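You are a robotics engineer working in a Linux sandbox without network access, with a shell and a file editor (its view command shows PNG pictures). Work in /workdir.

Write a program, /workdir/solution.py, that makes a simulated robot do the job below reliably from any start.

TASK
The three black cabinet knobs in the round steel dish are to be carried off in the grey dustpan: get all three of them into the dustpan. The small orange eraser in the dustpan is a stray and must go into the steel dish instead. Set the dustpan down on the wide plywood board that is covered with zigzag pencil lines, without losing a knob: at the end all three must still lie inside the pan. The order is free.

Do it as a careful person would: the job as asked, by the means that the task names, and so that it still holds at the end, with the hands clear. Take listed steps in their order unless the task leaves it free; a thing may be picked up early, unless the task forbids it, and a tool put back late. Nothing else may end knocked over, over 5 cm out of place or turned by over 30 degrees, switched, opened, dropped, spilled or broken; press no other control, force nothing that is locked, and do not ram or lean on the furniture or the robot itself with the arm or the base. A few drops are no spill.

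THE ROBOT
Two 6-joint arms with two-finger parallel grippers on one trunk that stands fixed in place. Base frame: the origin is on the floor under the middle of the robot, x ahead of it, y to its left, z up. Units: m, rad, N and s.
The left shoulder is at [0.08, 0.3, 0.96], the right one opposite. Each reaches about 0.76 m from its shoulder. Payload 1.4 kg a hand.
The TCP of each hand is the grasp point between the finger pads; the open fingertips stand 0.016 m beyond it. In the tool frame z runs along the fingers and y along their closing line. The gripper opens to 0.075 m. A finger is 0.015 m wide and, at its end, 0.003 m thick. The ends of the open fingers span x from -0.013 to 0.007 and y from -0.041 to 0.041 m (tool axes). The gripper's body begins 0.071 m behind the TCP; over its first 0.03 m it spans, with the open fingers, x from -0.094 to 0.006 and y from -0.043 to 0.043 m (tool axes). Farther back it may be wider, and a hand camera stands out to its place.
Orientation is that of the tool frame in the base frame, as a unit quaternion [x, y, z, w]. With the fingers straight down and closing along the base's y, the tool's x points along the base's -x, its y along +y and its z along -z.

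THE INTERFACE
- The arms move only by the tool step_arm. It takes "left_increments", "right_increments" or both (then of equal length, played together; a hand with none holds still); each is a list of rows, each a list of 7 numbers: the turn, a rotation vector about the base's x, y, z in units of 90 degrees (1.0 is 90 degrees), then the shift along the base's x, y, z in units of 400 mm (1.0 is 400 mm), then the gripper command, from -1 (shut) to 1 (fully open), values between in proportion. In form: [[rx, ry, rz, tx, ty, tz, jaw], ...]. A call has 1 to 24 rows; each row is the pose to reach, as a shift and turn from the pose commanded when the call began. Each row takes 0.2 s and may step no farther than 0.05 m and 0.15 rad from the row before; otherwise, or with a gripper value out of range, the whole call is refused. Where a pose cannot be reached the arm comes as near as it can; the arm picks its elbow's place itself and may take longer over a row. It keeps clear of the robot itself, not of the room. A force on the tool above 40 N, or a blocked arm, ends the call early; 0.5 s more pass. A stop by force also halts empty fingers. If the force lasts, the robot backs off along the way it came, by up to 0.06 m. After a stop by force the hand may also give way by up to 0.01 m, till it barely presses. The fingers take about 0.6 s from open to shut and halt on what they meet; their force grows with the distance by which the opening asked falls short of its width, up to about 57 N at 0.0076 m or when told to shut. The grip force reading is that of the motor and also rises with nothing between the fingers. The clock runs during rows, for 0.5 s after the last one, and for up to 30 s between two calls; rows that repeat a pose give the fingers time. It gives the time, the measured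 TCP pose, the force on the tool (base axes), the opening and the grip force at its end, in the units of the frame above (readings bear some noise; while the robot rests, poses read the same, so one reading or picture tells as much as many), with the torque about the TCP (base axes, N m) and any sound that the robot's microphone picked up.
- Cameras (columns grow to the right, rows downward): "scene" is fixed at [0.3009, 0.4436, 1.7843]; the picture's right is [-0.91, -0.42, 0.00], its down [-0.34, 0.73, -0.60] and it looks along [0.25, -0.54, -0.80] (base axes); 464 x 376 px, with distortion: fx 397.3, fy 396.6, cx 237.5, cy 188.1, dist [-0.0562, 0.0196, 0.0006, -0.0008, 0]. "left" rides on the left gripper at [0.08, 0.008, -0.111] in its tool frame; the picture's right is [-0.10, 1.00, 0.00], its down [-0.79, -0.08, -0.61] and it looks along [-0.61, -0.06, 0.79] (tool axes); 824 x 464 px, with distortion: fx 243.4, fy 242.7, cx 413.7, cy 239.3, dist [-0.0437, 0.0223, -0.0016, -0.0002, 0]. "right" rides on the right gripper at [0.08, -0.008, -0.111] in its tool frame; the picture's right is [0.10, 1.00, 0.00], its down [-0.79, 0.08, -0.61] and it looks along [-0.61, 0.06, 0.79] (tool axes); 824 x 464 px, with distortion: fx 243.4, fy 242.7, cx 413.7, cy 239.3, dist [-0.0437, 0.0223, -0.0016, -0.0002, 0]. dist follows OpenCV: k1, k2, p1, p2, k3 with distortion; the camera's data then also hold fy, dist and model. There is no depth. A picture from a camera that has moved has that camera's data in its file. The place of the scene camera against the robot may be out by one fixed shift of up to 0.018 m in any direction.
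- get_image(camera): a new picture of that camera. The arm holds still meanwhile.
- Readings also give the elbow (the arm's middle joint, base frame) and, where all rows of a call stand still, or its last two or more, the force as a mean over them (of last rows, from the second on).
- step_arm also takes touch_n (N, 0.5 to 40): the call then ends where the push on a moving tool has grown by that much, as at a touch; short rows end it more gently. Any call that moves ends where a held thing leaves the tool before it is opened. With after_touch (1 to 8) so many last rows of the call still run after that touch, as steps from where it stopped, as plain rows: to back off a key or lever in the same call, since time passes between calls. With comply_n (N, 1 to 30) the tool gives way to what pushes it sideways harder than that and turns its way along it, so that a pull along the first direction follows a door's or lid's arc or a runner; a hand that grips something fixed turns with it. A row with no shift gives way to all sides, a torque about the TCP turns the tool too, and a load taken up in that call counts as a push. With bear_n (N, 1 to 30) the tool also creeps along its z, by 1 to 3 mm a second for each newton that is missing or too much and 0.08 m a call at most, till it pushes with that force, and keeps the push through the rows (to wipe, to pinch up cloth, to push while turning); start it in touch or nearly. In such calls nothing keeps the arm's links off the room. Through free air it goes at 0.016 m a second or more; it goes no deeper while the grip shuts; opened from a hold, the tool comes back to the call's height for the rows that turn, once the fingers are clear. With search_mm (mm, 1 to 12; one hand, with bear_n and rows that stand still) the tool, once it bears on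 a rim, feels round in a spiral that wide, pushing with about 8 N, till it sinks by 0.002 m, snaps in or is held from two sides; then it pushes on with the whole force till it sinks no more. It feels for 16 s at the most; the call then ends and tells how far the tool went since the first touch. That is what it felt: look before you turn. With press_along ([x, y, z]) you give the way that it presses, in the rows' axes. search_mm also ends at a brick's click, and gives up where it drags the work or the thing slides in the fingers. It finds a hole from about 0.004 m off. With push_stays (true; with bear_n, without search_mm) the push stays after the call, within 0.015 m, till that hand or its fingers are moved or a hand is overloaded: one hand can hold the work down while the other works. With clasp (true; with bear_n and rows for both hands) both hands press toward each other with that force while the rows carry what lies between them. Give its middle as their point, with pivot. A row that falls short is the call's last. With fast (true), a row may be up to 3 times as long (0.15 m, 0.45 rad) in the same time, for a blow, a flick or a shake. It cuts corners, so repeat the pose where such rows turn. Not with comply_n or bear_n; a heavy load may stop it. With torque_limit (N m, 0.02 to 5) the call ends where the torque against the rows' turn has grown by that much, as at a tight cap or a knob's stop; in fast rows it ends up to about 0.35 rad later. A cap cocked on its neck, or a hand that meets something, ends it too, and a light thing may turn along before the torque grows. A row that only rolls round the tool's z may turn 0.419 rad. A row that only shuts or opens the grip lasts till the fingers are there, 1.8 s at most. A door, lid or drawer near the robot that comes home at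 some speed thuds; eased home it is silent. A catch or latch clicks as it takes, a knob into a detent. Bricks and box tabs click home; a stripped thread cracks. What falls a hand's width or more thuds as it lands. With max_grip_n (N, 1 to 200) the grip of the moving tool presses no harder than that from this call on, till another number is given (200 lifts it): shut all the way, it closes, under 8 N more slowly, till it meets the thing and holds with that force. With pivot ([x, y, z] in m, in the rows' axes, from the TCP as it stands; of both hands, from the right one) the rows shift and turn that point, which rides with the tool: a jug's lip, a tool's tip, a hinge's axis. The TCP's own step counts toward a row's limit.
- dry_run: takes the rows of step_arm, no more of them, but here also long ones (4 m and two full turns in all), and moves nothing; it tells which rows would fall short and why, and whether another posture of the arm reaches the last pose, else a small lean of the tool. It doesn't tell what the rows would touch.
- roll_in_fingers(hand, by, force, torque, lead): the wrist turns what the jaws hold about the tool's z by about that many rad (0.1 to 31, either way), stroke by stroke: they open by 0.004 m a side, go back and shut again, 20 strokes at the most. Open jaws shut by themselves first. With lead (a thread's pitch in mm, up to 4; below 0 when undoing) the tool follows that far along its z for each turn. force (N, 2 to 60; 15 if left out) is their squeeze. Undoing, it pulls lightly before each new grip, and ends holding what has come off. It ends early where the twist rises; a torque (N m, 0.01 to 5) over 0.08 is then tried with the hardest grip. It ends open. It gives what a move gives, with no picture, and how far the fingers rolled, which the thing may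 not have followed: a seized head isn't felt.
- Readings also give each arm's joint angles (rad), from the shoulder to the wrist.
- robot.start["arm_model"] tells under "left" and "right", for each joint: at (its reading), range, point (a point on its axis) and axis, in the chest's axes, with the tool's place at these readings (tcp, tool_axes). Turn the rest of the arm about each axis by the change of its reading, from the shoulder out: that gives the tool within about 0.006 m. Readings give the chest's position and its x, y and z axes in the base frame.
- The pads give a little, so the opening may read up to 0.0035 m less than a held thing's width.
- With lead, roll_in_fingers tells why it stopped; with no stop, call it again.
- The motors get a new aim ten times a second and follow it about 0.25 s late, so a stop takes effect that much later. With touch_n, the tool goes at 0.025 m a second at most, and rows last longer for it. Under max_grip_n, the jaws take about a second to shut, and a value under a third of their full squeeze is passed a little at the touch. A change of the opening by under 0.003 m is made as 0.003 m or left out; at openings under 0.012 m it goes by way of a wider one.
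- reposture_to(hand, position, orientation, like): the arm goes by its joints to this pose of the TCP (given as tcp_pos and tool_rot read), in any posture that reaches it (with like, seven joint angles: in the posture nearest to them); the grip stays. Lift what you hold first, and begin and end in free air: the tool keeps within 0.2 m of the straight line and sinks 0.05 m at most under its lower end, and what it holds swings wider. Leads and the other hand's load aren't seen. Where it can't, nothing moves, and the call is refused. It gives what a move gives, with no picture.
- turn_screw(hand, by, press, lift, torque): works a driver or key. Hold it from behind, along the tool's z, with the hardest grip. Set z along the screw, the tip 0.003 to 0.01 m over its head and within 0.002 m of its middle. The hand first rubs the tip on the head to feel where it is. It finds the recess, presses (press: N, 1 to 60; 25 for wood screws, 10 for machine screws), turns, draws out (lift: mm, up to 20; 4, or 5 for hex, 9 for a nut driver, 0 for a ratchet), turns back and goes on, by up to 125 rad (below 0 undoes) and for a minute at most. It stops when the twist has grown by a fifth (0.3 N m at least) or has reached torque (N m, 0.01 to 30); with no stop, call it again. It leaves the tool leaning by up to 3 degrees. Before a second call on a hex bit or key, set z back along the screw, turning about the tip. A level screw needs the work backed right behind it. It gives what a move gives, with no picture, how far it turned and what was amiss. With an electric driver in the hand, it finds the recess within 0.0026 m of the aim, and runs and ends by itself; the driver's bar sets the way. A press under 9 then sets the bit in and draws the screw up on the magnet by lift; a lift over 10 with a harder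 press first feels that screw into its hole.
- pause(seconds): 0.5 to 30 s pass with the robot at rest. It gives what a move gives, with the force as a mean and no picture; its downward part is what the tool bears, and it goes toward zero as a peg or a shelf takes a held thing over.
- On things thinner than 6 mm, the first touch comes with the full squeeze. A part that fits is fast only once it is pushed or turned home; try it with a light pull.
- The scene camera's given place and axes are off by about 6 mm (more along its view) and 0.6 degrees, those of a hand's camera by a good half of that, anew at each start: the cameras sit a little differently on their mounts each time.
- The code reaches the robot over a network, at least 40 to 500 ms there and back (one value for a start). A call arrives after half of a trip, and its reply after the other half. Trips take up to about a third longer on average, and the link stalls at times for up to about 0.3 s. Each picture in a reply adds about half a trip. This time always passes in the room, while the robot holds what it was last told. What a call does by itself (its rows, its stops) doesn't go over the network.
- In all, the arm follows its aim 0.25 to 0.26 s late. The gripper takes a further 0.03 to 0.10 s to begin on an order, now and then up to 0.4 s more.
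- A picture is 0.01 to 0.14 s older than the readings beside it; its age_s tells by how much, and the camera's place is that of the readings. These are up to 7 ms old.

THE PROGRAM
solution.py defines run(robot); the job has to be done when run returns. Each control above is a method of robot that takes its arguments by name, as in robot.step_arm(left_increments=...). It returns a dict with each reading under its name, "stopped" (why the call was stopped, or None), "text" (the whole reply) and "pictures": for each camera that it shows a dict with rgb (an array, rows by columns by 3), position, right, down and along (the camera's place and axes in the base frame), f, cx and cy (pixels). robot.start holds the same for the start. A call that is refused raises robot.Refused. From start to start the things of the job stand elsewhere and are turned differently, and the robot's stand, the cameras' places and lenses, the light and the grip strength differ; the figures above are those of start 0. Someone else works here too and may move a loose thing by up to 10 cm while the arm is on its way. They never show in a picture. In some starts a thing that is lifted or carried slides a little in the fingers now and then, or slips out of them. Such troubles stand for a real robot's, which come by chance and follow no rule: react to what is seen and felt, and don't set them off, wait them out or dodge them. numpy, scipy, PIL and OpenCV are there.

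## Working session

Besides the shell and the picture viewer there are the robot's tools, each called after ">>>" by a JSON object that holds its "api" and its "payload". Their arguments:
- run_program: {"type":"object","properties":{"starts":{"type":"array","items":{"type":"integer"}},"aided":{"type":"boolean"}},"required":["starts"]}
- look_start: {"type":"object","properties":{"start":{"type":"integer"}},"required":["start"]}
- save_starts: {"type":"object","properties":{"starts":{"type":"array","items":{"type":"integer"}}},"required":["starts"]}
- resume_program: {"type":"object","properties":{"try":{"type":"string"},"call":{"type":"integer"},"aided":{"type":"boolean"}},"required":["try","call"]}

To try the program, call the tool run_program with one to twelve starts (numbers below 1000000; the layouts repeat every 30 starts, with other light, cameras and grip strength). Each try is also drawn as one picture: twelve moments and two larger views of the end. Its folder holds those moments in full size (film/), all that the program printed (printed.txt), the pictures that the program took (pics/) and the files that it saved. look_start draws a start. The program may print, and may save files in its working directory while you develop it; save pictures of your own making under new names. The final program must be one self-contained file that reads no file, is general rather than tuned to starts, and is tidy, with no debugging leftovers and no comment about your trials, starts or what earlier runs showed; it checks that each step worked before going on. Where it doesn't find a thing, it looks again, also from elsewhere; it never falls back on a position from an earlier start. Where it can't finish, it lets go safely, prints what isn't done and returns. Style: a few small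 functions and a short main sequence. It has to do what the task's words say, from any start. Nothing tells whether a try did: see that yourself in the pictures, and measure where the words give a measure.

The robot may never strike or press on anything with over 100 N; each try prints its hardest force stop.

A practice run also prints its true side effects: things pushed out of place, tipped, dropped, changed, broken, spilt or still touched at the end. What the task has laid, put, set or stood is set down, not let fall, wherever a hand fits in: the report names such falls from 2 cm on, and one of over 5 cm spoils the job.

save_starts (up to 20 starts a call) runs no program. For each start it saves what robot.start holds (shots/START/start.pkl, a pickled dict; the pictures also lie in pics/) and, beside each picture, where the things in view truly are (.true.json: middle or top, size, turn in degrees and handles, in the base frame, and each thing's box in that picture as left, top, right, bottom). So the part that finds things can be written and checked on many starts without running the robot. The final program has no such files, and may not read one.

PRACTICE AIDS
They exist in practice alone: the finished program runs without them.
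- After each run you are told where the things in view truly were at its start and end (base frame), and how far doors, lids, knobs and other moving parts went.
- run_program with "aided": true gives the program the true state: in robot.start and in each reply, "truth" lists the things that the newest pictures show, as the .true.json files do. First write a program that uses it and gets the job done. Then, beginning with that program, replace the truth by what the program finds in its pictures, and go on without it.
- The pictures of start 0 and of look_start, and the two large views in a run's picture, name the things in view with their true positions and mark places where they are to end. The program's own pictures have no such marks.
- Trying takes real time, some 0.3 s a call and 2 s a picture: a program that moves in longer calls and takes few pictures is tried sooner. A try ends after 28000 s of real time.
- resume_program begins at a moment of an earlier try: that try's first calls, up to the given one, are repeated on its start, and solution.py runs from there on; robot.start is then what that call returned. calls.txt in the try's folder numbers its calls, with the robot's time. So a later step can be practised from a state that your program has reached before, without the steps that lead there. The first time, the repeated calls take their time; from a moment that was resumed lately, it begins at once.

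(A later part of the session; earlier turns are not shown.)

View /workdir/dev/m0.png

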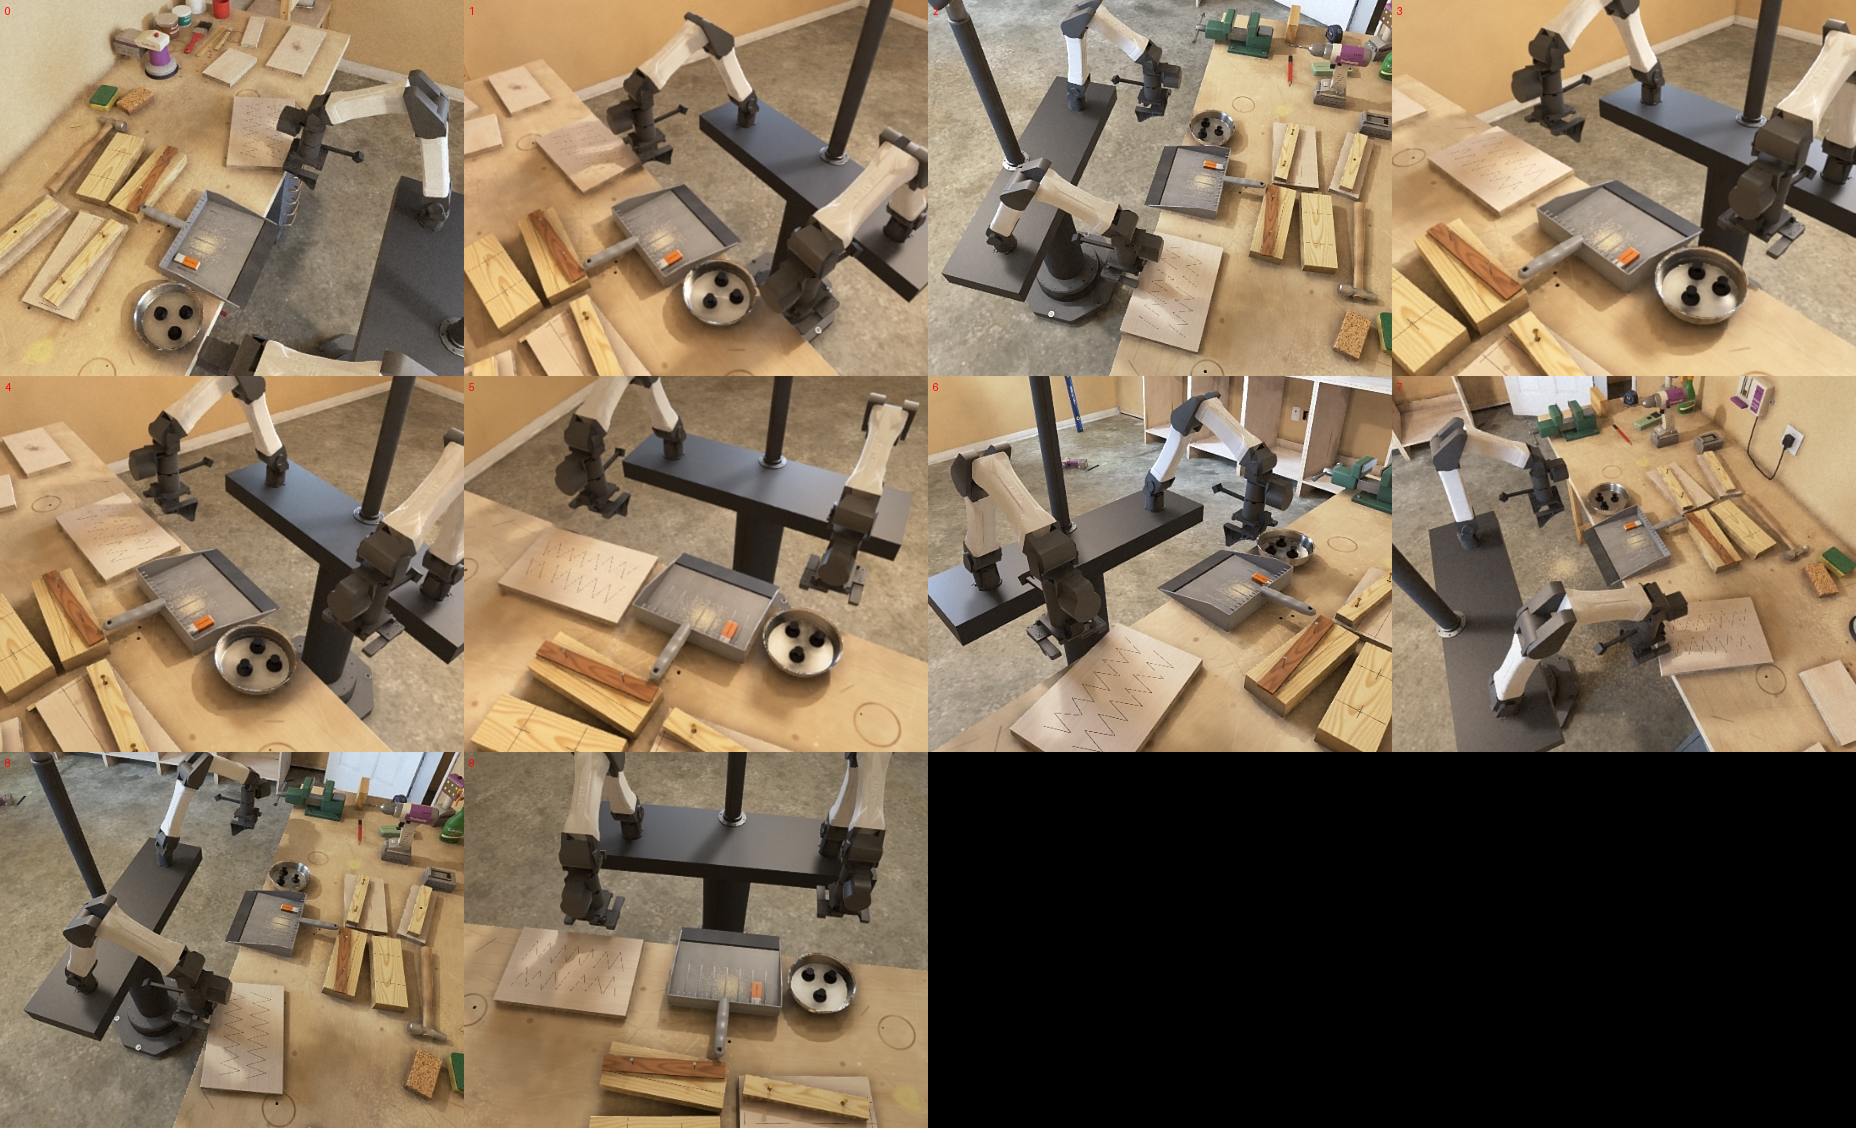

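```bash
cd /workdir; python3 -c "
import pickle, json, numpy as np
for n in range(40):
    s=pickle.load(open(f'shots/{n}/start.pkl','rb'))
    T={}
    for c in ['scene','left','right']:
        t=json.load(open(f'shots/{n}/pics/000_{c}.true.json'))
        for th in t['things']:
            if 'centre' in th: T.setdefault(th['name'],th)
    def f(k):
        th=T.get(k)
        return '-' if th is None else '%s %d'%(th['centre'],th['yaw'])
    print(n,'pan',f('dustpan'),'dish',f('steel parts dish'),'er',f('eraser'),'board',f('penciled shelf panel'),'L',np.round(s['left_tcp_pos'],2),'R',np.round(s['right_tcp_pos'],2))
"
```

```text
0 pan [0.598, 0.03, 0.932] -180 dish [0.565, 0.24, 0.921] 0 er [0.6, 0.1, 0.909] 0 board [0.598, -0.389, 0.909] -70 L [0.31 0.3  0.88] R [ 0.39 -0.3   0.88]
1 pan [0.598, -0.02, 0.932] -180 dish [0.565, 0.19, 0.921] 0 er [0.6, 0.05, 0.909] 0 board [0.583, -0.418, 0.909] 95 L [0.4  0.3  0.89] R [ 0.4  -0.3   0.89]
2 pan [0.598, 0.03, 0.932] -180 dish [0.565, 0.24, 0.921] 0 er [0.6, 0.1, 0.909] 0 board [0.579, -0.333, 0.909] 88 L [0.31 0.3  0.89] R [ 0.4  -0.3   0.89]
3 pan [0.648, 0.08, 0.932] -180 dish [0.615, 0.29, 0.921] 0 er [0.65, 0.15, 0.909] 0 board [0.634, -0.272, 0.909] 91 L [0.4  0.3  0.89] R [ 0.4  -0.3   0.88]
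4 pan [0.598, 0.03, 0.932] -180 dish [0.565, 0.24, 0.921] 0 er [0.6, 0.1, 0.909] 0 board [0.609, -0.281, 0.909] -88 L [0.31 0.3  0.88] R [ 0.4  -0.3   0.88]
5 pan [0.648, 0.08, 0.932] -180 dish [0.615, 0.29, 0.921] 0 er [0.65, 0.15, 0.909] 0 board [0.643, -0.218, 0.909] -85 L [0.4  0.3  0.89] R [ 0.4  -0.3   0.88]
6 pan [0.598, 0.08, 0.932] -180 dish [0.565, 0.29, 0.921] 0 er [0.6, 0.15, 0.909] 0 board [0.605, -0.318, 0.909] -76 L [0.4  0.3  0.88] R [ 0.4  -0.3   0.88]
7 pan [0.598, 0.03, 0.932] -180 dish [0.565, 0.24, 0.921] 0 er [0.6, 0.1, 0.909] 0 board [0.624, -0.357, 0.909] 162 L [0.31 0.3  0.89] R [ 0.4  -0.3   0.89]
8 pan [0.598, 0.08, 0.932] -180 dish [0.565, 0.29, 0.921] 0 er [0.6, 0.15, 0.909] 0 board [0.58, -0.324, 0.909] -78 L [0.27 0.59 0.88] R [ 0.4  -0.3   0.88]
9 pan [0.598, 0.03, 0.932] -180 dish [0.565, 0.24, 0.921] 0 er [0.6, 0.1, 0.909] 0 board [0.587, -0.326, 0.909] 90 L [0.3  0.3  0.89] R [ 0.39 -0.3   0.88]
10 pan [0.598, -0.02, 0.932] -180 dish [0.565, 0.19, 0.921] 0 er [0.6, 0.05, 0.909] 0 board [0.572, -0.438, 0.909] 85 L [0.4  0.3  0.89] R [ 0.4  -0.3   0.88]
11 pan [0.598, -0.02, 0.932] -180 dish [0.565, 0.19, 0.921] 0 er [0.6, 0.05, 0.909] 0 board [0.584, -0.379, 0.909] 74 L [0.4  0.3  0.88] R [ 0.4  -0.3   0.88]
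12 pan [0.598, 0.03, 0.932] -180 dish [0.565, 0.24, 0.921] 0 er [0.6, 0.1, 0.909] 0 board [0.58, -0.299, 0.909] -86 L [0.31 0.3  0.89] R [ 0.4  -0.3   0.88]
13 pan [0.598, 0.03, 0.932] -180 dish [0.565, 0.24, 0.921] 0 er [0.6, 0.1, 0.909] 0 board [0.61, -0.276, 0.909] -87 L [0.31 0.3  0.89] R [ 0.4  -0.3   0.89]
14 pan [0.598, 0.03, 0.932] -180 dish [0.565, 0.24, 0.921] 0 er [0.6, 0.1, 0.909] 0 board [0.631, -0.326, 0.909] -8 L [0.31 0.3  0.88] R [ 0.39 -0.3   0.88]
15 pan [0.598, -0.02, 0.932] -180 dish [0.565, 0.19, 0.921] 0 er [0.6, 0.05, 0.909] 0 board [0.684, -0.413, 0.909] 2 L [0.4  0.3  0.89] R [ 0.4  -0.3   0.89]
16 pan [0.598, -0.02, 0.932] -180 dish [0.565, 0.19, 0.921] 0 er [0.6, 0.05, 0.909] 0 board [0.569, -0.368, 0.909] 97 L [0.4  0.3  0.89] R [ 0.31 -0.3   0.88]
17 pan [0.598, 0.03, 0.932] -180 dish [0.565, 0.24, 0.921] 0 er [0.6, 0.1, 0.909] 0 board [0.627, -0.342, 0.909] -88 L [0.31 0.3  0.88] R [ 0.4  -0.3   0.88]
18 pan [0.598, 0.03, 0.932] -180 dish [0.565, 0.24, 0.921] 0 er [0.6, 0.1, 0.909] 0 board [0.612, -0.352, 0.909] 80 L [0.31 0.3  0.88] R [ 0.4  -0.3   0.88]
19 pan [0.598, 0.08, 0.932] -180 dish [0.565, 0.29, 0.921] 0 er [0.6, 0.15, 0.909] 0 board [0.575, -0.259, 0.909] -82 L [0.4  0.3  0.88] R [ 0.4  -0.3   0.88]
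20 pan [0.598, 0.03, 0.932] -180 dish [0.565, 0.24, 0.921] 0 er [0.6, 0.1, 0.909] 0 board [0.591, -0.326, 0.909] 74 L [0.31 0.3  0.88] R [ 0.4  -0.3   0.88]
21 pan [0.648, 0.08, 0.932] -180 dish [0.615, 0.29, 0.921] 0 er [0.65, 0.15, 0.909] 0 board [0.669, -0.257, 0.909] -94 L [0.4  0.3  0.89] R [ 0.4  -0.3   0.88]
22 pan [0.598, 0.03, 0.932] -180 dish [0.565, 0.24, 0.921] 0 er [0.6, 0.1, 0.909] 0 board [0.635, -0.395, 0.909] -19 L [0.3  0.3  0.88] R [ 0.4  -0.3   0.88]
23 pan [0.598, 0.03, 0.932] -180 dish [0.565, 0.24, 0.921] 0 er [0.6, 0.1, 0.909] 0 board [0.657, -0.358, 0.909] -13 L [0.3  0.3  0.89] R [ 0.4  -0.3   0.88]
24 pan [0.648, 0.08, 0.932] -180 dish [0.615, 0.29, 0.921] 0 er [0.65, 0.15, 0.909] 0 board [0.634, -0.328, 0.909] 75 L [0.4  0.3  0.89] R [ 0.4  -0.3   0.88]
25 pan [0.598, -0.02, 0.932] -180 dish [0.565, 0.19, 0.921] 0 er [0.6, 0.05, 0.909] 0 board [0.567, -0.372, 0.909] -89 L [0.4  0.3  0.89] R [ 0.4  -0.3   0.89]
26 pan [0.598, 0.03, 0.932] -180 dish [0.565, 0.24, 0.921] 0 er [0.6, 0.1, 0.909] 0 board [0.57, -0.277, 0.909] 80 L [0.31 0.3  0.89] R [ 0.31 -0.3   0.88]
27 pan [0.598, 0.03, 0.932] -180 dish [0.565, 0.24, 0.921] 0 er [0.6, 0.1, 0.909] 0 board [0.634, -0.341, 0.909] 15 L [0.31 0.3  0.89] R [ 0.4  -0.3   0.88]
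28 pan [0.598, 0.03, 0.932] -180 dish [0.565, 0.24, 0.921] 0 er [0.6, 0.1, 0.909] 0 board [0.654, -0.349, 0.909] 168 L [0.3  0.3  0.89] R [ 0.4  -0.3   0.88]
29 pan [0.598, -0.02, 0.932] -180 dish [0.565, 0.19, 0.921] 0 er [0.6, 0.05, 0.909] 0 board [0.637, -0.309, 0.909] -89 L [0.39 0.3  0.89] R [ 0.4  -0.3   0.88]
30 pan [0.598, 0.03, 0.932] -180 dish [0.565, 0.24, 0.921] 0 er [0.6, 0.1, 0.909] 0 board [0.598, -0.389, 0.909] -70 L [0.31 0.3  0.89] R [ 0.39 -0.3   0.88]
31 pan [0.598, -0.02, 0.932] -180 dish [0.565, 0.19, 0.921] 0 er [0.6, 0.05, 0.909] 0 board [0.583, -0.418, 0.909] 95 L [0.4  0.3  0.88] R [ 0.4  -0.3   0.88]
32 pan [0.598, 0.03, 0.932] -180 dish [0.565, 0.24, 0.921] 0 er [0.6, 0.1, 0.909] 0 board [0.579, -0.333, 0.909] 88 L [0.31 0.3  0.89] R [ 0.4  -0.3   0.88]
33 pan [0.648, 0.08, 0.932] -180 dish [0.615, 0.29, 0.921] 0 er [0.65, 0.15, 0.909] 0 board [0.634, -0.272, 0.909] 91 L [0.4  0.3  0.89] R [ 0.4  -0.3   0.88]
34 pan [0.598, 0.03, 0.932] -180 dish [0.565, 0.24, 0.921] 0 er [0.6, 0.1, 0.909] 0 board [0.609, -0.281, 0.909] -88 L [0.31 0.3  0.88] R [ 0.4  -0.3   0.88]
35 pan [0.648, 0.08, 0.932] -180 dish [0.615, 0.29, 0.921] 0 er [0.65, 0.15, 0.909] 0 board [0.643, -0.218, 0.909] -85 L [0.4  0.3  0.89] R [ 0.4  -0.3   0.88]
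36 pan [0.598, 0.08, 0.932] -180 dish [0.565, 0.29, 0.921] 0 er [0.6, 0.15, 0.909] 0 board [0.605, -0.318, 0.909] -76 L [0.4  0.3  0.88] R [ 0.4  -0.3   0.88]
37 pan [0.598, 0.03, 0.932] -180 dish [0.565, 0.24, 0.921] 0 er [0.6, 0.1, 0.909] 0 board [0.624, -0.357, 0.909] 162 L [0.31 0.3  0.89] R [ 0.4  -0.3   0.89]
38 pan [0.598, 0.08, 0.932] -180 dish [0.565, 0.29, 0.921] 0 er [0.6, 0.15, 0.909] 0 board [0.58, -0.324, 0.909] -78 L [0.27 0.59 0.88] R [ 0.4  -0.3   0.88]
39 pan [0.598, 0.03, 0.932] -180 dish [0.565, 0.24, 0.921] 0 er [0.6, 0.1, 0.909] 0 board [0.587, -0.326, 0.909] 90 L [0.31 0.3  0.89] R [ 0.39 -0.3   0.88]
```

View /workdir/dev/m1.png

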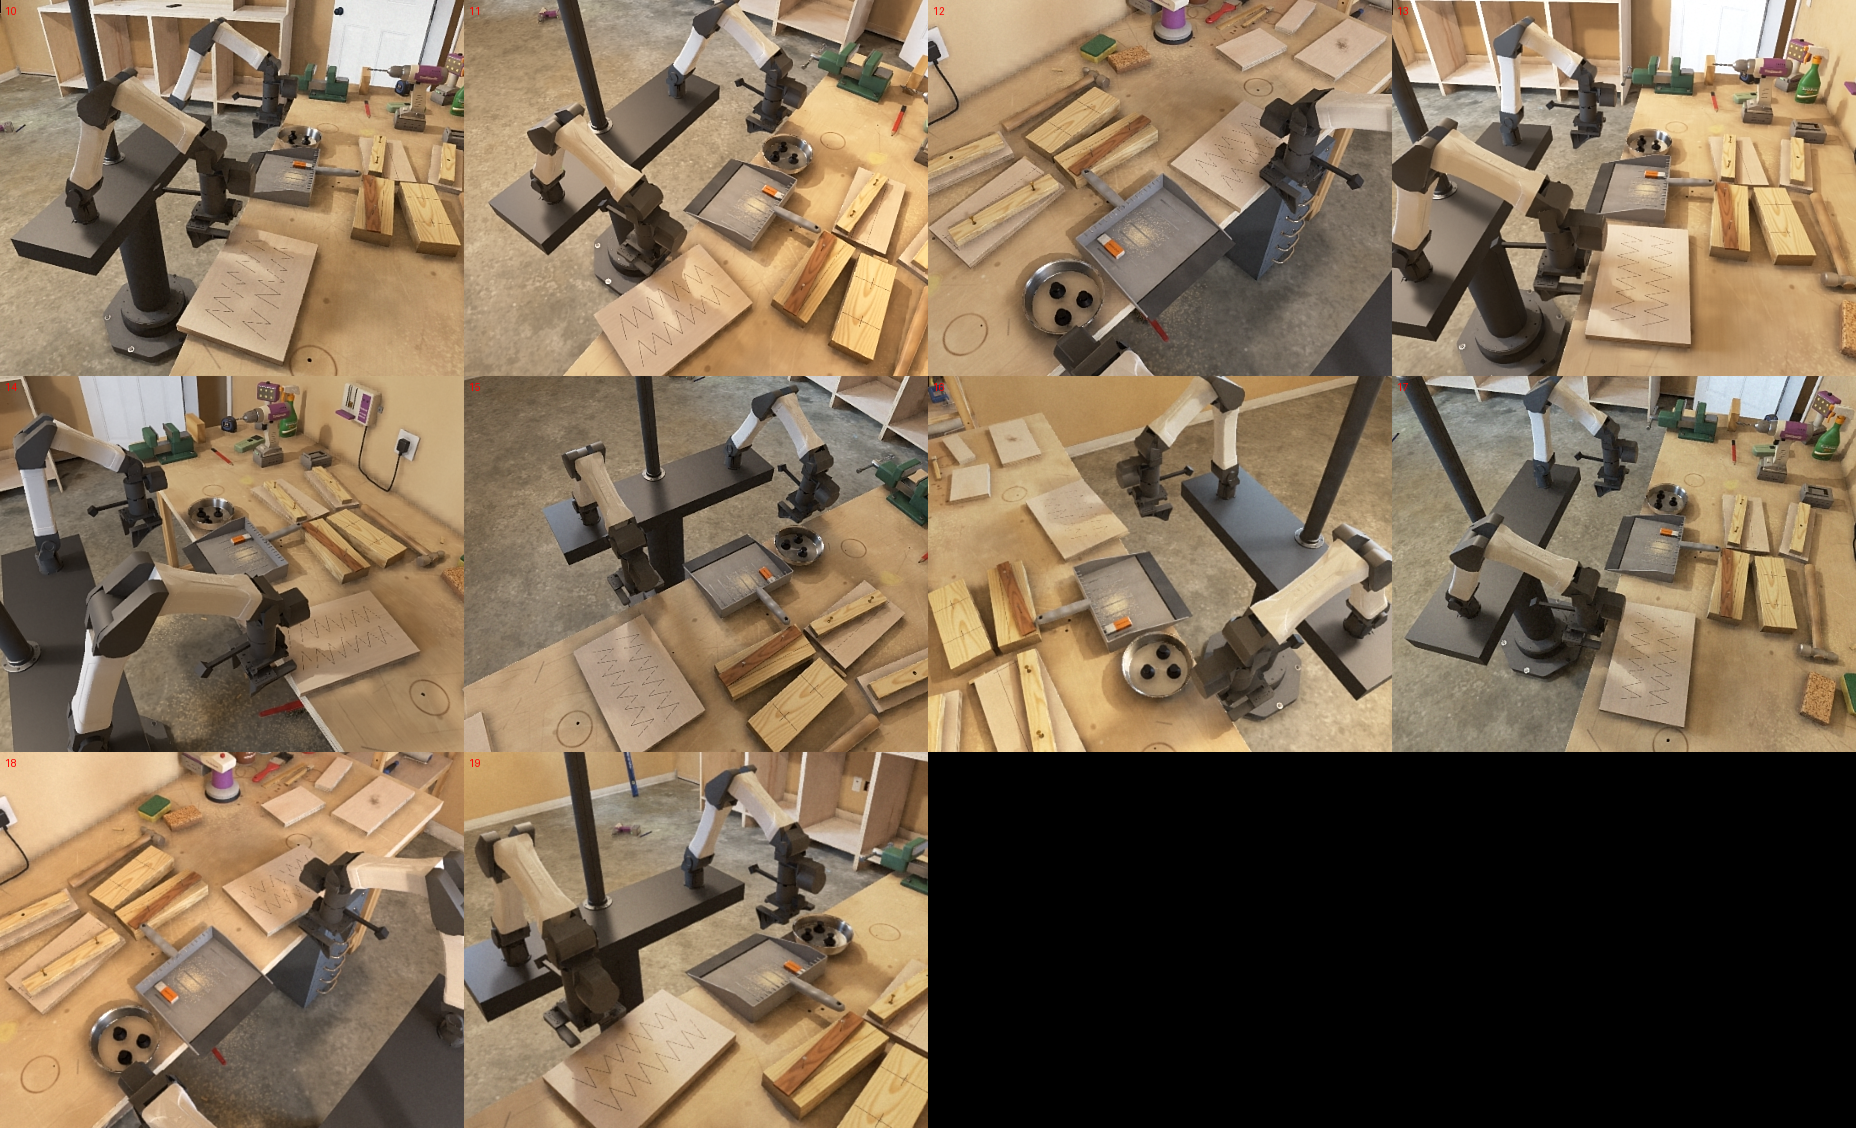

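View /workdir/dev/m2.png

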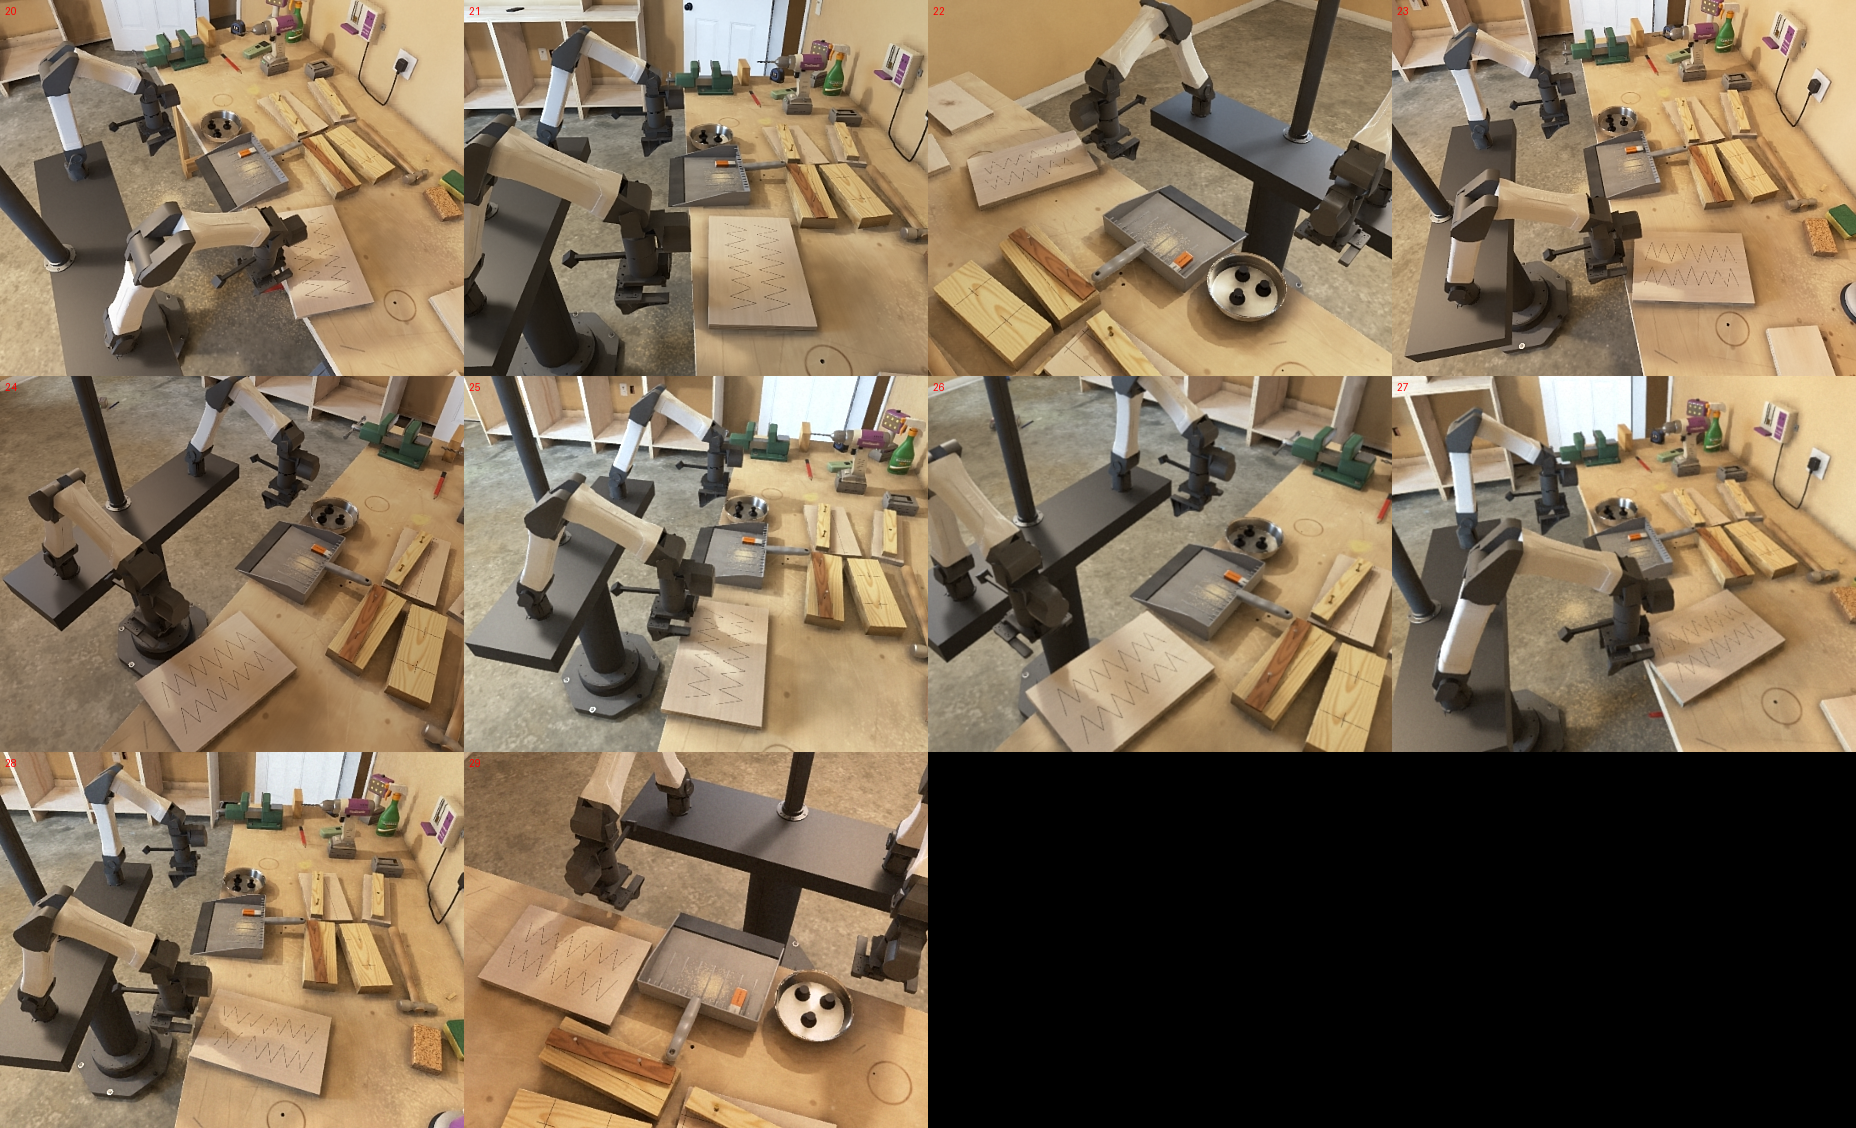

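```bash
cd /workdir; cat > dev/kin.py <<'EOF'
import pickle, numpy as np
from scipy.spatial.transform import Rotation as Rot
from scipy.optimize import least_squares
S=pickle.load(open('/workdir/shots/0/start.pkl','rb'))
CH=np.array([0,0,0.96])
def fk(hand,q,model=None,allpts=False):
    m=(model or S['arm_model'])[hand]
    R=np.eye(3); t=np.zeros(3); pts=[]
    for i in range(7):
        a=np.array(m['axis'][i]); p=np.array(m['point'][i])
        pts.append(R@p+t+CH)
        if np.linalg.norm(a)<.5: continue
        Ri=Rot.from_rotvec(a/np.linalg.norm(a)*(q[i]-m['at'][i])).as_matrix()
        t=t+R@(p-Ri@p); R=R@Ri
    P=R@np.array(m['tcp'])+t+CH; T=R@np.array(m['tool_axes']).T
    return (P,T,pts) if allpts else (P,T)
def ik(hand,P,T,q0=None):
    m=S['arm_model'][hand]; idx=[0,1,3,4,5,6]
    lo=np.array(m['range'])[idx,0]; hi=np.array(m['range'])[idx,1]
    def f(x):
        q=np.zeros(7); q[idx]=x
        p,t=fk(hand,q)
        return np.r_[p-P,0.2*Rot.from_matrix(t@T.T).as_rotvec()]
    x0=np.array(q0 if q0 is not None else m['at'])[idx]
    r=least_squares(f,x0,bounds=(lo,hi))
    q=np.zeros(7); q[idx]=r.x
    return q,np.linalg.norm(r.fun)
def tool(yaw,tilt,roll=0):
    return (Rot.from_euler('z',yaw,degrees=True)*Rot.from_euler('y',180-tilt,degrees=True)*Rot.from_euler('z',roll,degrees=True)).as_matrix()
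EOF
cat > dev/t1.py <<'EOF'
from kin import *
for z in (0.92,0.95,1.0,1.05,1.1,1.2):
  out=[]
  for tilt in (0,10,20,30,35,40,45,50,60,70,80):
    best=0
    for x in np.arange(0.4,0.86,0.01):
        q,e=ik('left',np.array([x,0.3,z]),tool(0,tilt))
        if e<1e-3 and q[3]>0.3: best=x
        elif best: break
    out.append('%d:%.2f'%(tilt,best))
  print(z,out)
EOF
cd dev; python3 t1.py
```

```text
0.92 ['0:0.50', '10:0.55', '20:0.59', '30:0.64', '35:0.66', '40:0.68', '45:0.70', '50:0.73', '60:0.76', '70:0.79', '80:0.82']
0.95 ['0:0.47', '10:0.53', '20:0.58', '30:0.62', '35:0.65', '40:0.67', '45:0.69', '50:0.72', '60:0.76', '70:0.79', '80:0.81']
1.0 ['0:0.41', '10:0.49', '20:0.55', '30:0.60', '35:0.62', '40:0.65', '45:0.67', '50:0.69', '60:0.74', '70:0.78', '80:0.80']
1.05 ['0:0.00', '10:0.42', '20:0.51', '30:0.56', '35:0.59', '40:0.61', '45:0.64', '50:0.67', '60:0.71', '70:0.76', '80:0.79']
1.1 ['0:0.00', '10:0.00', '20:0.43', '30:0.52', '35:0.54', '40:0.57', '45:0.60', '50:0.63', '60:0.68', '70:0.73', '80:0.77']
1.2 ['0:0.00', '10:0.00', '20:0.00', '30:0.00', '35:0.00', '40:0.43', '45:0.48', '50:0.52', '60:0.59', '70:0.65', '80:0.70']
```

```bash
cd /workdir; python3 -c "
import pickle
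from PIL import Image
im=Image.new('RGB',(1600,1200))
for k,(n,box) in enumerate([(3,(130,160,380,347)),(21,(60,110,310,297)),(12,(70,160,320,347)),(19,(200,150,450,337))]):
    s=pickle.load(open(f'shots/{n}/start.pkl','rb'))
    im.paste(Image.fromarray(s['pictures']['scene']['rgb']).crop(box).resize((800,600),Image.LANCZOS),((k%2)*800,(k//2)*600))
im.save('dev/z.png')"
```

```text
(no output)
```

View /workdir/dev/z.png

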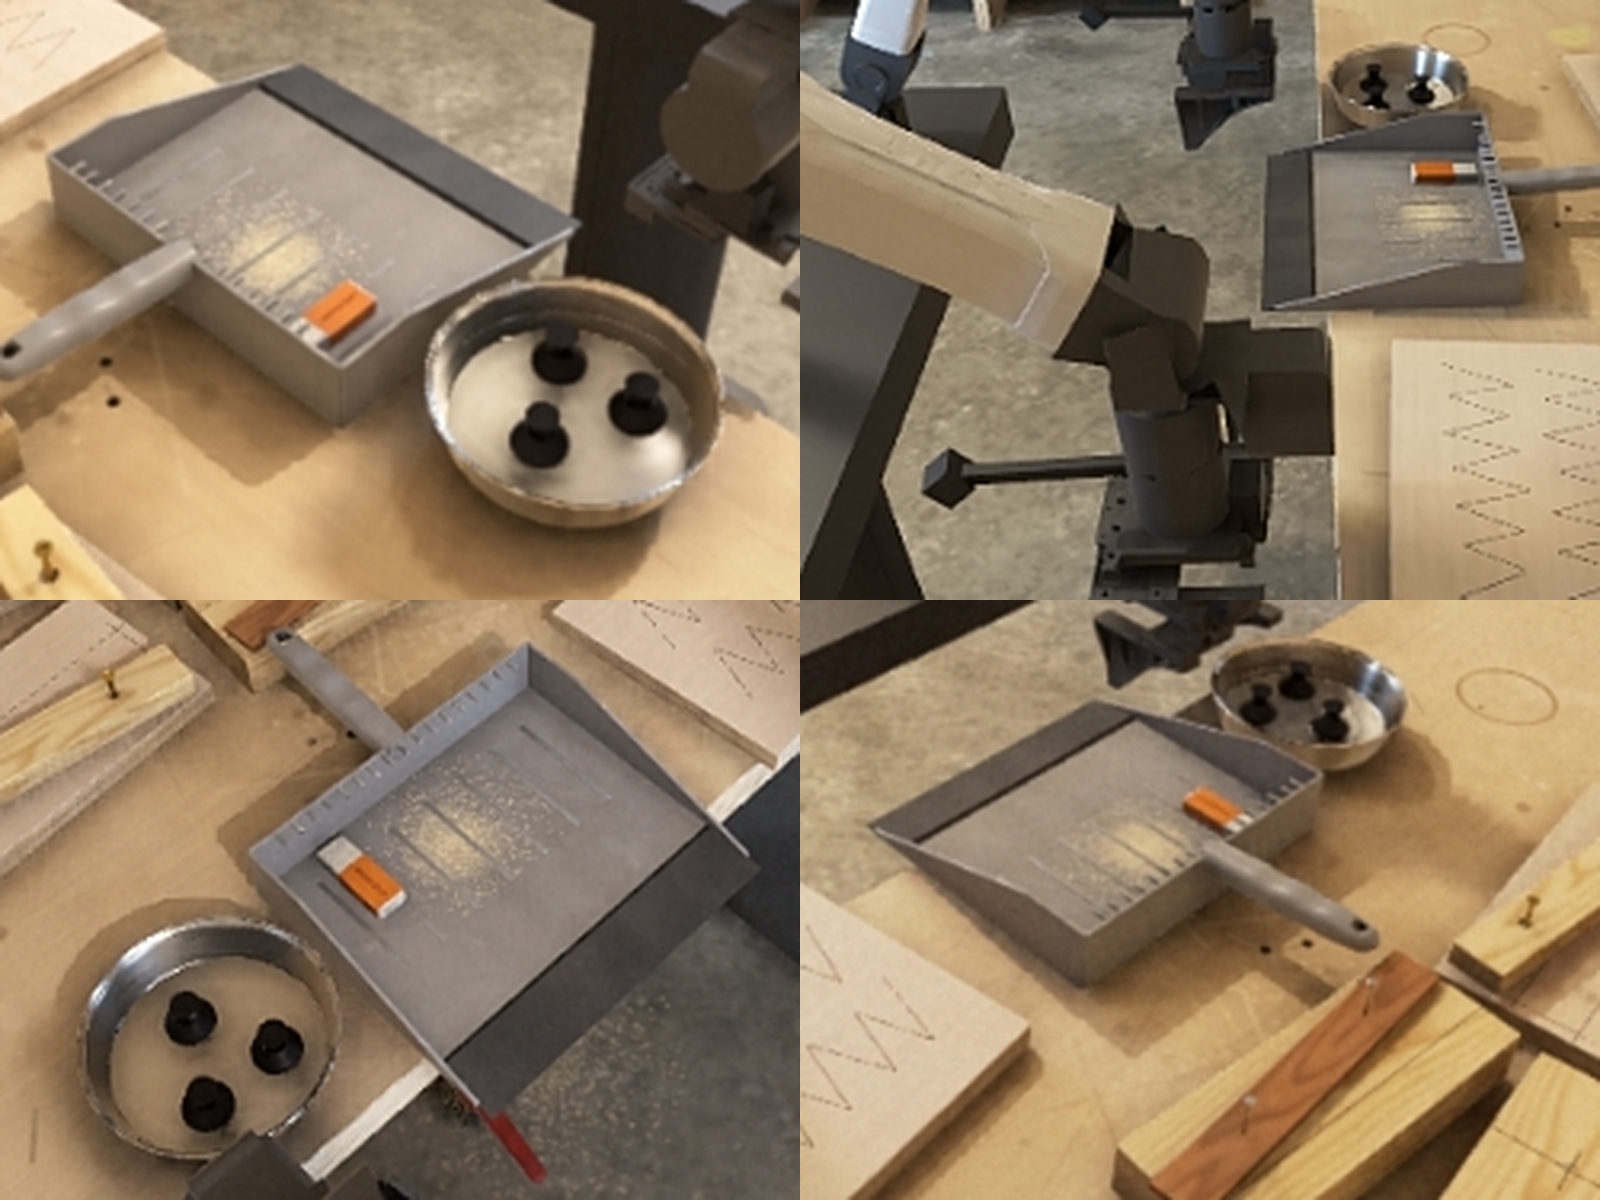

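```bash
cd /workdir; cat > dev/lib0.py <<'EOF'
import pickle, numpy as np
from scipy.spatial.transform import Rotation as Rot
def tool(yaw,tilt,roll=0):
    return (Rot.from_euler('z',yaw,degrees=True)*Rot.from_euler('y',180-tilt,degrees=True)*Rot.from_euler('z',roll,degrees=True))
class X:
    def __init__(s,robot):
        s.r=robot; s.last=robot.start; s.jaw={'left':1,'right':1}; s.log=[]
    def pose(s,h): return np.array(s.last[h+'_tcp_pos']),Rot.from_quat(s.last[h+'_tool_rot'])
    def rel(s,h,d,rv=np.zeros(3),jaw=None,step=0.035,hold=0,**kw):
        if jaw is not None: s.jaw[h]=jaw
        d=np.array(d,float); rv=np.array(rv,float)
        n=int(max(1,np.ceil(np.linalg.norm(d)/step),np.ceil(np.linalg.norm(rv)/0.12)))
        rows=[[*(rv*k/n/(np.pi/2)),*(d*k/n/0.4),s.jaw[h]] for k in list(range(1,n+1))+[n]*hold]
        s.last=s.r.step_arm(**{h+'_increments':[[float(v) for v in r] for r in rows]},**kw)
        p,r=s.pose(h)
        print('%.1f'%s.last['time_s'],h,p,np.round(r.as_matrix()[:,2],3),'F',s.last[h+'_force'],'T',s.last[h+'_wrist_torque'],'w',s.last[h+'_grip_width'],s.last[h+'_finger_force'],s.last['stopped'],list(s.last.get('pictures',{})))
        return s.last
    def go(s,h,P,R=None,**kw):
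        p,r=s.pose(h)
        print(' ->',np.round(P,4),None if R is None else np.round(R.as_matrix()[:,2],3))
        return s.rel(h,np.array(P)-p,(R*r.inv()).as_rotvec() if R is not None else np.zeros(3),**kw)
    def snap(s,cam,tag=''):
        o=s.r.get_image(camera=cam); o['tag']=tag; o['cam']=cam; s.log.append(o); return o
    def save(s): pickle.dump(s.log,open('log.pkl','wb'))
EOF
cat dev/lib0.py > solution.py; cat >> solution.py <<'EOF'
def run(robot):
    x=X(robot)
    for h,sg in (('left',1),('right',-1)):
        p,r=x.pose(h)
        x.go(h,[min(p[0],0.38),p[1],1.0])
    print(x.last['text'])
    x.snap('scene')
    for h,sg in (('left',1),('right',-1)):
        x.go(h,[0.45,sg*0.28,1.1],tool(0,25)); x.go(h,[0.45,sg*0.28,1.1],tool(0,25))
        o=x.snap(h)
    print(o['text'], o.keys())
    x.snap('scene')
    for P,R in [([0.44,0.14,1.08],tool(-20,25)),([0.50,0.24,1.02],tool(0,25)),([0.54,0.24,0.99],tool(0,30)),([0.54,0.10,1.02],tool(-20,30)),([0.58,0.10,1.0],tool(-10,38)),([0.50,0.20,1.04],tool(-10,30,-60)),([0.45,0.28,1.1],tool(0,25))]:
        x.go('left',P,R); x.go('left',P,R); x.snap('left'); x.snap('right')
    for P,R in [([0.44,-0.10,1.08],tool(25,28)),([0.54,-0.08,1.02],tool(0,35)),([0.58,-0.075,0.99],tool(0,42)),([0.50,-0.15,1.02],tool(25,30,50)),([0.45,-0.28,1.1],tool(0,25))]:
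        x.go('right',P,R); x.go('right',P,R); x.snap('right'); x.snap('left'); x.snap('scene')
    for jaw in (0.3,0,-0.5,-1):
        x.rel('right',[0,0,0],jaw=jaw,hold=3); x.snap('right')
    x.save()
EOF
```

```text
(no output)
```

>>> {"api": "run_program", "payload": {"starts": [0], "aided": true}}

```text
start 0: the program ran to its end; ended at 62 s after 71 calls; force stops 0; side effects: none; picture: runs/003_start0/film.png
truly, at the start (base frame, m): cabinet knob middle [0.54, 0.265, 0.926], turned 0.0 degrees; dustpan middle [0.598, 0.03, 0.932], turned -180.0 degrees; cabinet knob middle [0.54, 0.215, 0.926], turned 0.0 degrees; eraser middle [0.6, 0.1, 0.909], turned 0.0 degrees; steel parts dish middle [0.565, 0.24, 0.921], turned 0.0 degrees; cabinet knob middle [0.59, 0.24, 0.926], turned 0.0 degrees; dustpan top [0.56, 0.03, 0.905], turned -180.0 degrees; penciled shelf panel middle [0.598, -0.389, 0.909], turned -70.0 degrees; second nail middle [0.798, -0.134, 0.958], slid to 0.0 (shut 0.0, open 0.026)
truly, at the end (base frame, m): cabinet knob middle [0.54, 0.265, 0.926], turned 0.0 degrees; dustpan middle [0.598, 0.03, 0.932], turned -180.0 degrees; cabinet knob middle [0.54, 0.215, 0.926], turned 0.0 degrees; eraser middle [0.6, 0.1, 0.909], turned 0.0 degrees; steel parts dish middle [0.565, 0.24, 0.921], turned 0.0 degrees; cabinet knob middle [0.59, 0.24, 0.926], turned 0.0 degrees; dustpan top [0.56, 0.03, 0.905], turned -180.0 degrees; penciled shelf panel middle [0.598, -0.389, 0.909], turned -70.0 degrees; cleat middle [0.819, 0.203, 0.927], turned -95.0 degrees; trim strip middle [0.795, -0.074, 0.941], turned -87.0 degrees; shelf end middle [0.844, 0.21, 0.909], turned -84.0 degrees
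truly, parts that move: second nail slides from 0 (shut) to 26 (open) mm: 0 at the start, 0 to 0 on the way, 0 at the end; first cleat screw slides from 0 (shut) to 24 (open) mm: 0 at the start, 0 to 0 on the way, 0 at the end; second cleat screw slides from 0 (shut) to 24 (open) mm: 0 at the start, 0 to 0 on the way, 0 at the end; cordless drill chuck turns from 0 (shut) to 360 (open) degrees: 0 at the start, 0 to 0 on the way, 0 at the end; first nail slides from 0 (shut) to 26 (open) mm: 0 at the start, 0 to 0 on the way, 0 at the end
075 0.1 None []
 -> [0.45 0.28 1.1 ] [ 0.423  0.    -0.906]
32.8 left [0.4491 0.2782 1.1016] [ 0.422 -0.021 -0.906] F [-5.3, 0.3, -6.5] T [0.0, -0.12, 0.1] w 0.075 0.1 None []
 -> [0.45 0.28 1.1 ] [ 0.423  0.    -0.906]
34.0 left [0.4493 0.2818 1.1026] [ 0.424  0.002 -0.906] F [1.8, -0.7, 1.4] T [-0.05, 0.01, -0.01] w 0.075 0.1 None []
 -> [ 0.44 -0.1   1.08] [ 0.425  0.198 -0.883]
36.8 right [ 0.4359 -0.1006  1.0845] [ 0.43  0.2  -0.88] F [3.0, 2.7, 2.7] T [-0.07, 0.09, -0.07] w 0.075 0.1 None []
 -> [ 0.44 -0.1   1.08] [ 0.425  0.198 -0.883]
37.7 right [ 0.4402 -0.0983  1.0842] [ 0.442  0.205 -0.873] F [0.5, 1.4, 2.5] T [-0.02, 0.08, -0.01] w 0.075 0.0 None []
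 -> [ 0.54 -0.08  1.02] [ 0.574  0.    -0.819]
40.5 right [ 0.5397 -0.0784  1.0232] [ 0.563  0.005 -0.826] F [-8.3, -4.1, -3.2] T [-0.06, 0.04, 0.06] w 0.075 0.0 None []
 -> [ 0.54 -0.08  1.02] [ 0.574  0.    -0.819]
41.5 right [ 0.5416 -0.0795  1.0056] [ 0.553 -0.003 -0.833] F [0.1, 0.4, -1.9] T [-0.01, 0.05, 0.07] w 0.075 0.0 None []
 -> [ 0.58  -0.075  0.99 ] [ 0.669  0.    -0.743]
43.7 right [ 0.5809 -0.0739  0.9985] [ 0.686  0.007 -0.727] F [-4.6, -1.9, -1.0] T [0.11, -0.01, -0.01] w 0.075 0.0 None []
 -> [ 0.58  -0.075  0.99 ] [ 0.669  0.    -0.743]
44.6 right [ 0.5801 -0.0752  0.9916] [ 0.678  0.002 -0.735] F [-1.2, -0.4, -0.6] T [0.04, -0.03, 0.03] w 0.075 0.1 None []
 -> [ 0.5  -0.15  1.02] [ 0.453  0.211 -0.866]
47.6 right [ 0.5041 -0.1525  1.0132] [ 0.447  0.202 -0.871] F [5.3, 0.9, 2.4] T [-0.02, -0.09, 0.0] w 0.075 0.1 None []
 -> [ 0.5  -0.15  1.02] [ 0.453  0.211 -0.866]
48.6 right [ 0.5001 -0.1511  1.019 ] [ 0.448  0.21  -0.869] F [4.5, 0.7, 0.6] T [0.02, -0.1, 0.01] w 0.075 0.1 None []
 -> [ 0.45 -0.28  1.1 ] [ 0.423  0.    -0.906]
51.5 right [ 0.4485 -0.2755  1.0987] [ 0.405  0.007 -0.914] F [1.8, -0.4, -1.2] T [0.06, -0.07, -0.04] w 0.075 0.1 None []
 -> [ 0.45 -0.28  1.1 ] [ 0.423  0.    -0.906]
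52.4 right [ 0.449  -0.2803  1.1034] [ 0.431  0.002 -0.902] F [4.4, 0.7, 4.1] T [0.01, 0.06, -0.03] w 0.075 0.0 None []
55.2 right [ 0.449  -0.2806  1.1034] [ 0.431  0.    -0.902] F [0.9, 0.1, 0.8] T [0.03, 0.0, -0.02] w 0.049 0.0 None []
57.4 right [ 0.449  -0.2808  1.1034] [ 0.431  0.    -0.902] F [-0.2, 1.0, 0.2] T [0.06, 0.0, -0.04] w 0.038 0.0 None []
59.5 right [ 0.4492 -0.2818  1.1035] [ 0.433 -0.    -0.901] F [2.3, 1.5, 2.3] T [0.02, 0.0, 0.01] w 0.019 0.1 None []
61.6 right [ 0.4486 -0.2817  1.1042] [ 0.431 -0.002 -0.902] F [1.1, 0.9, 0.4] T [0.01, 0.0, 0.01] w 0.0 43.6 None []
```

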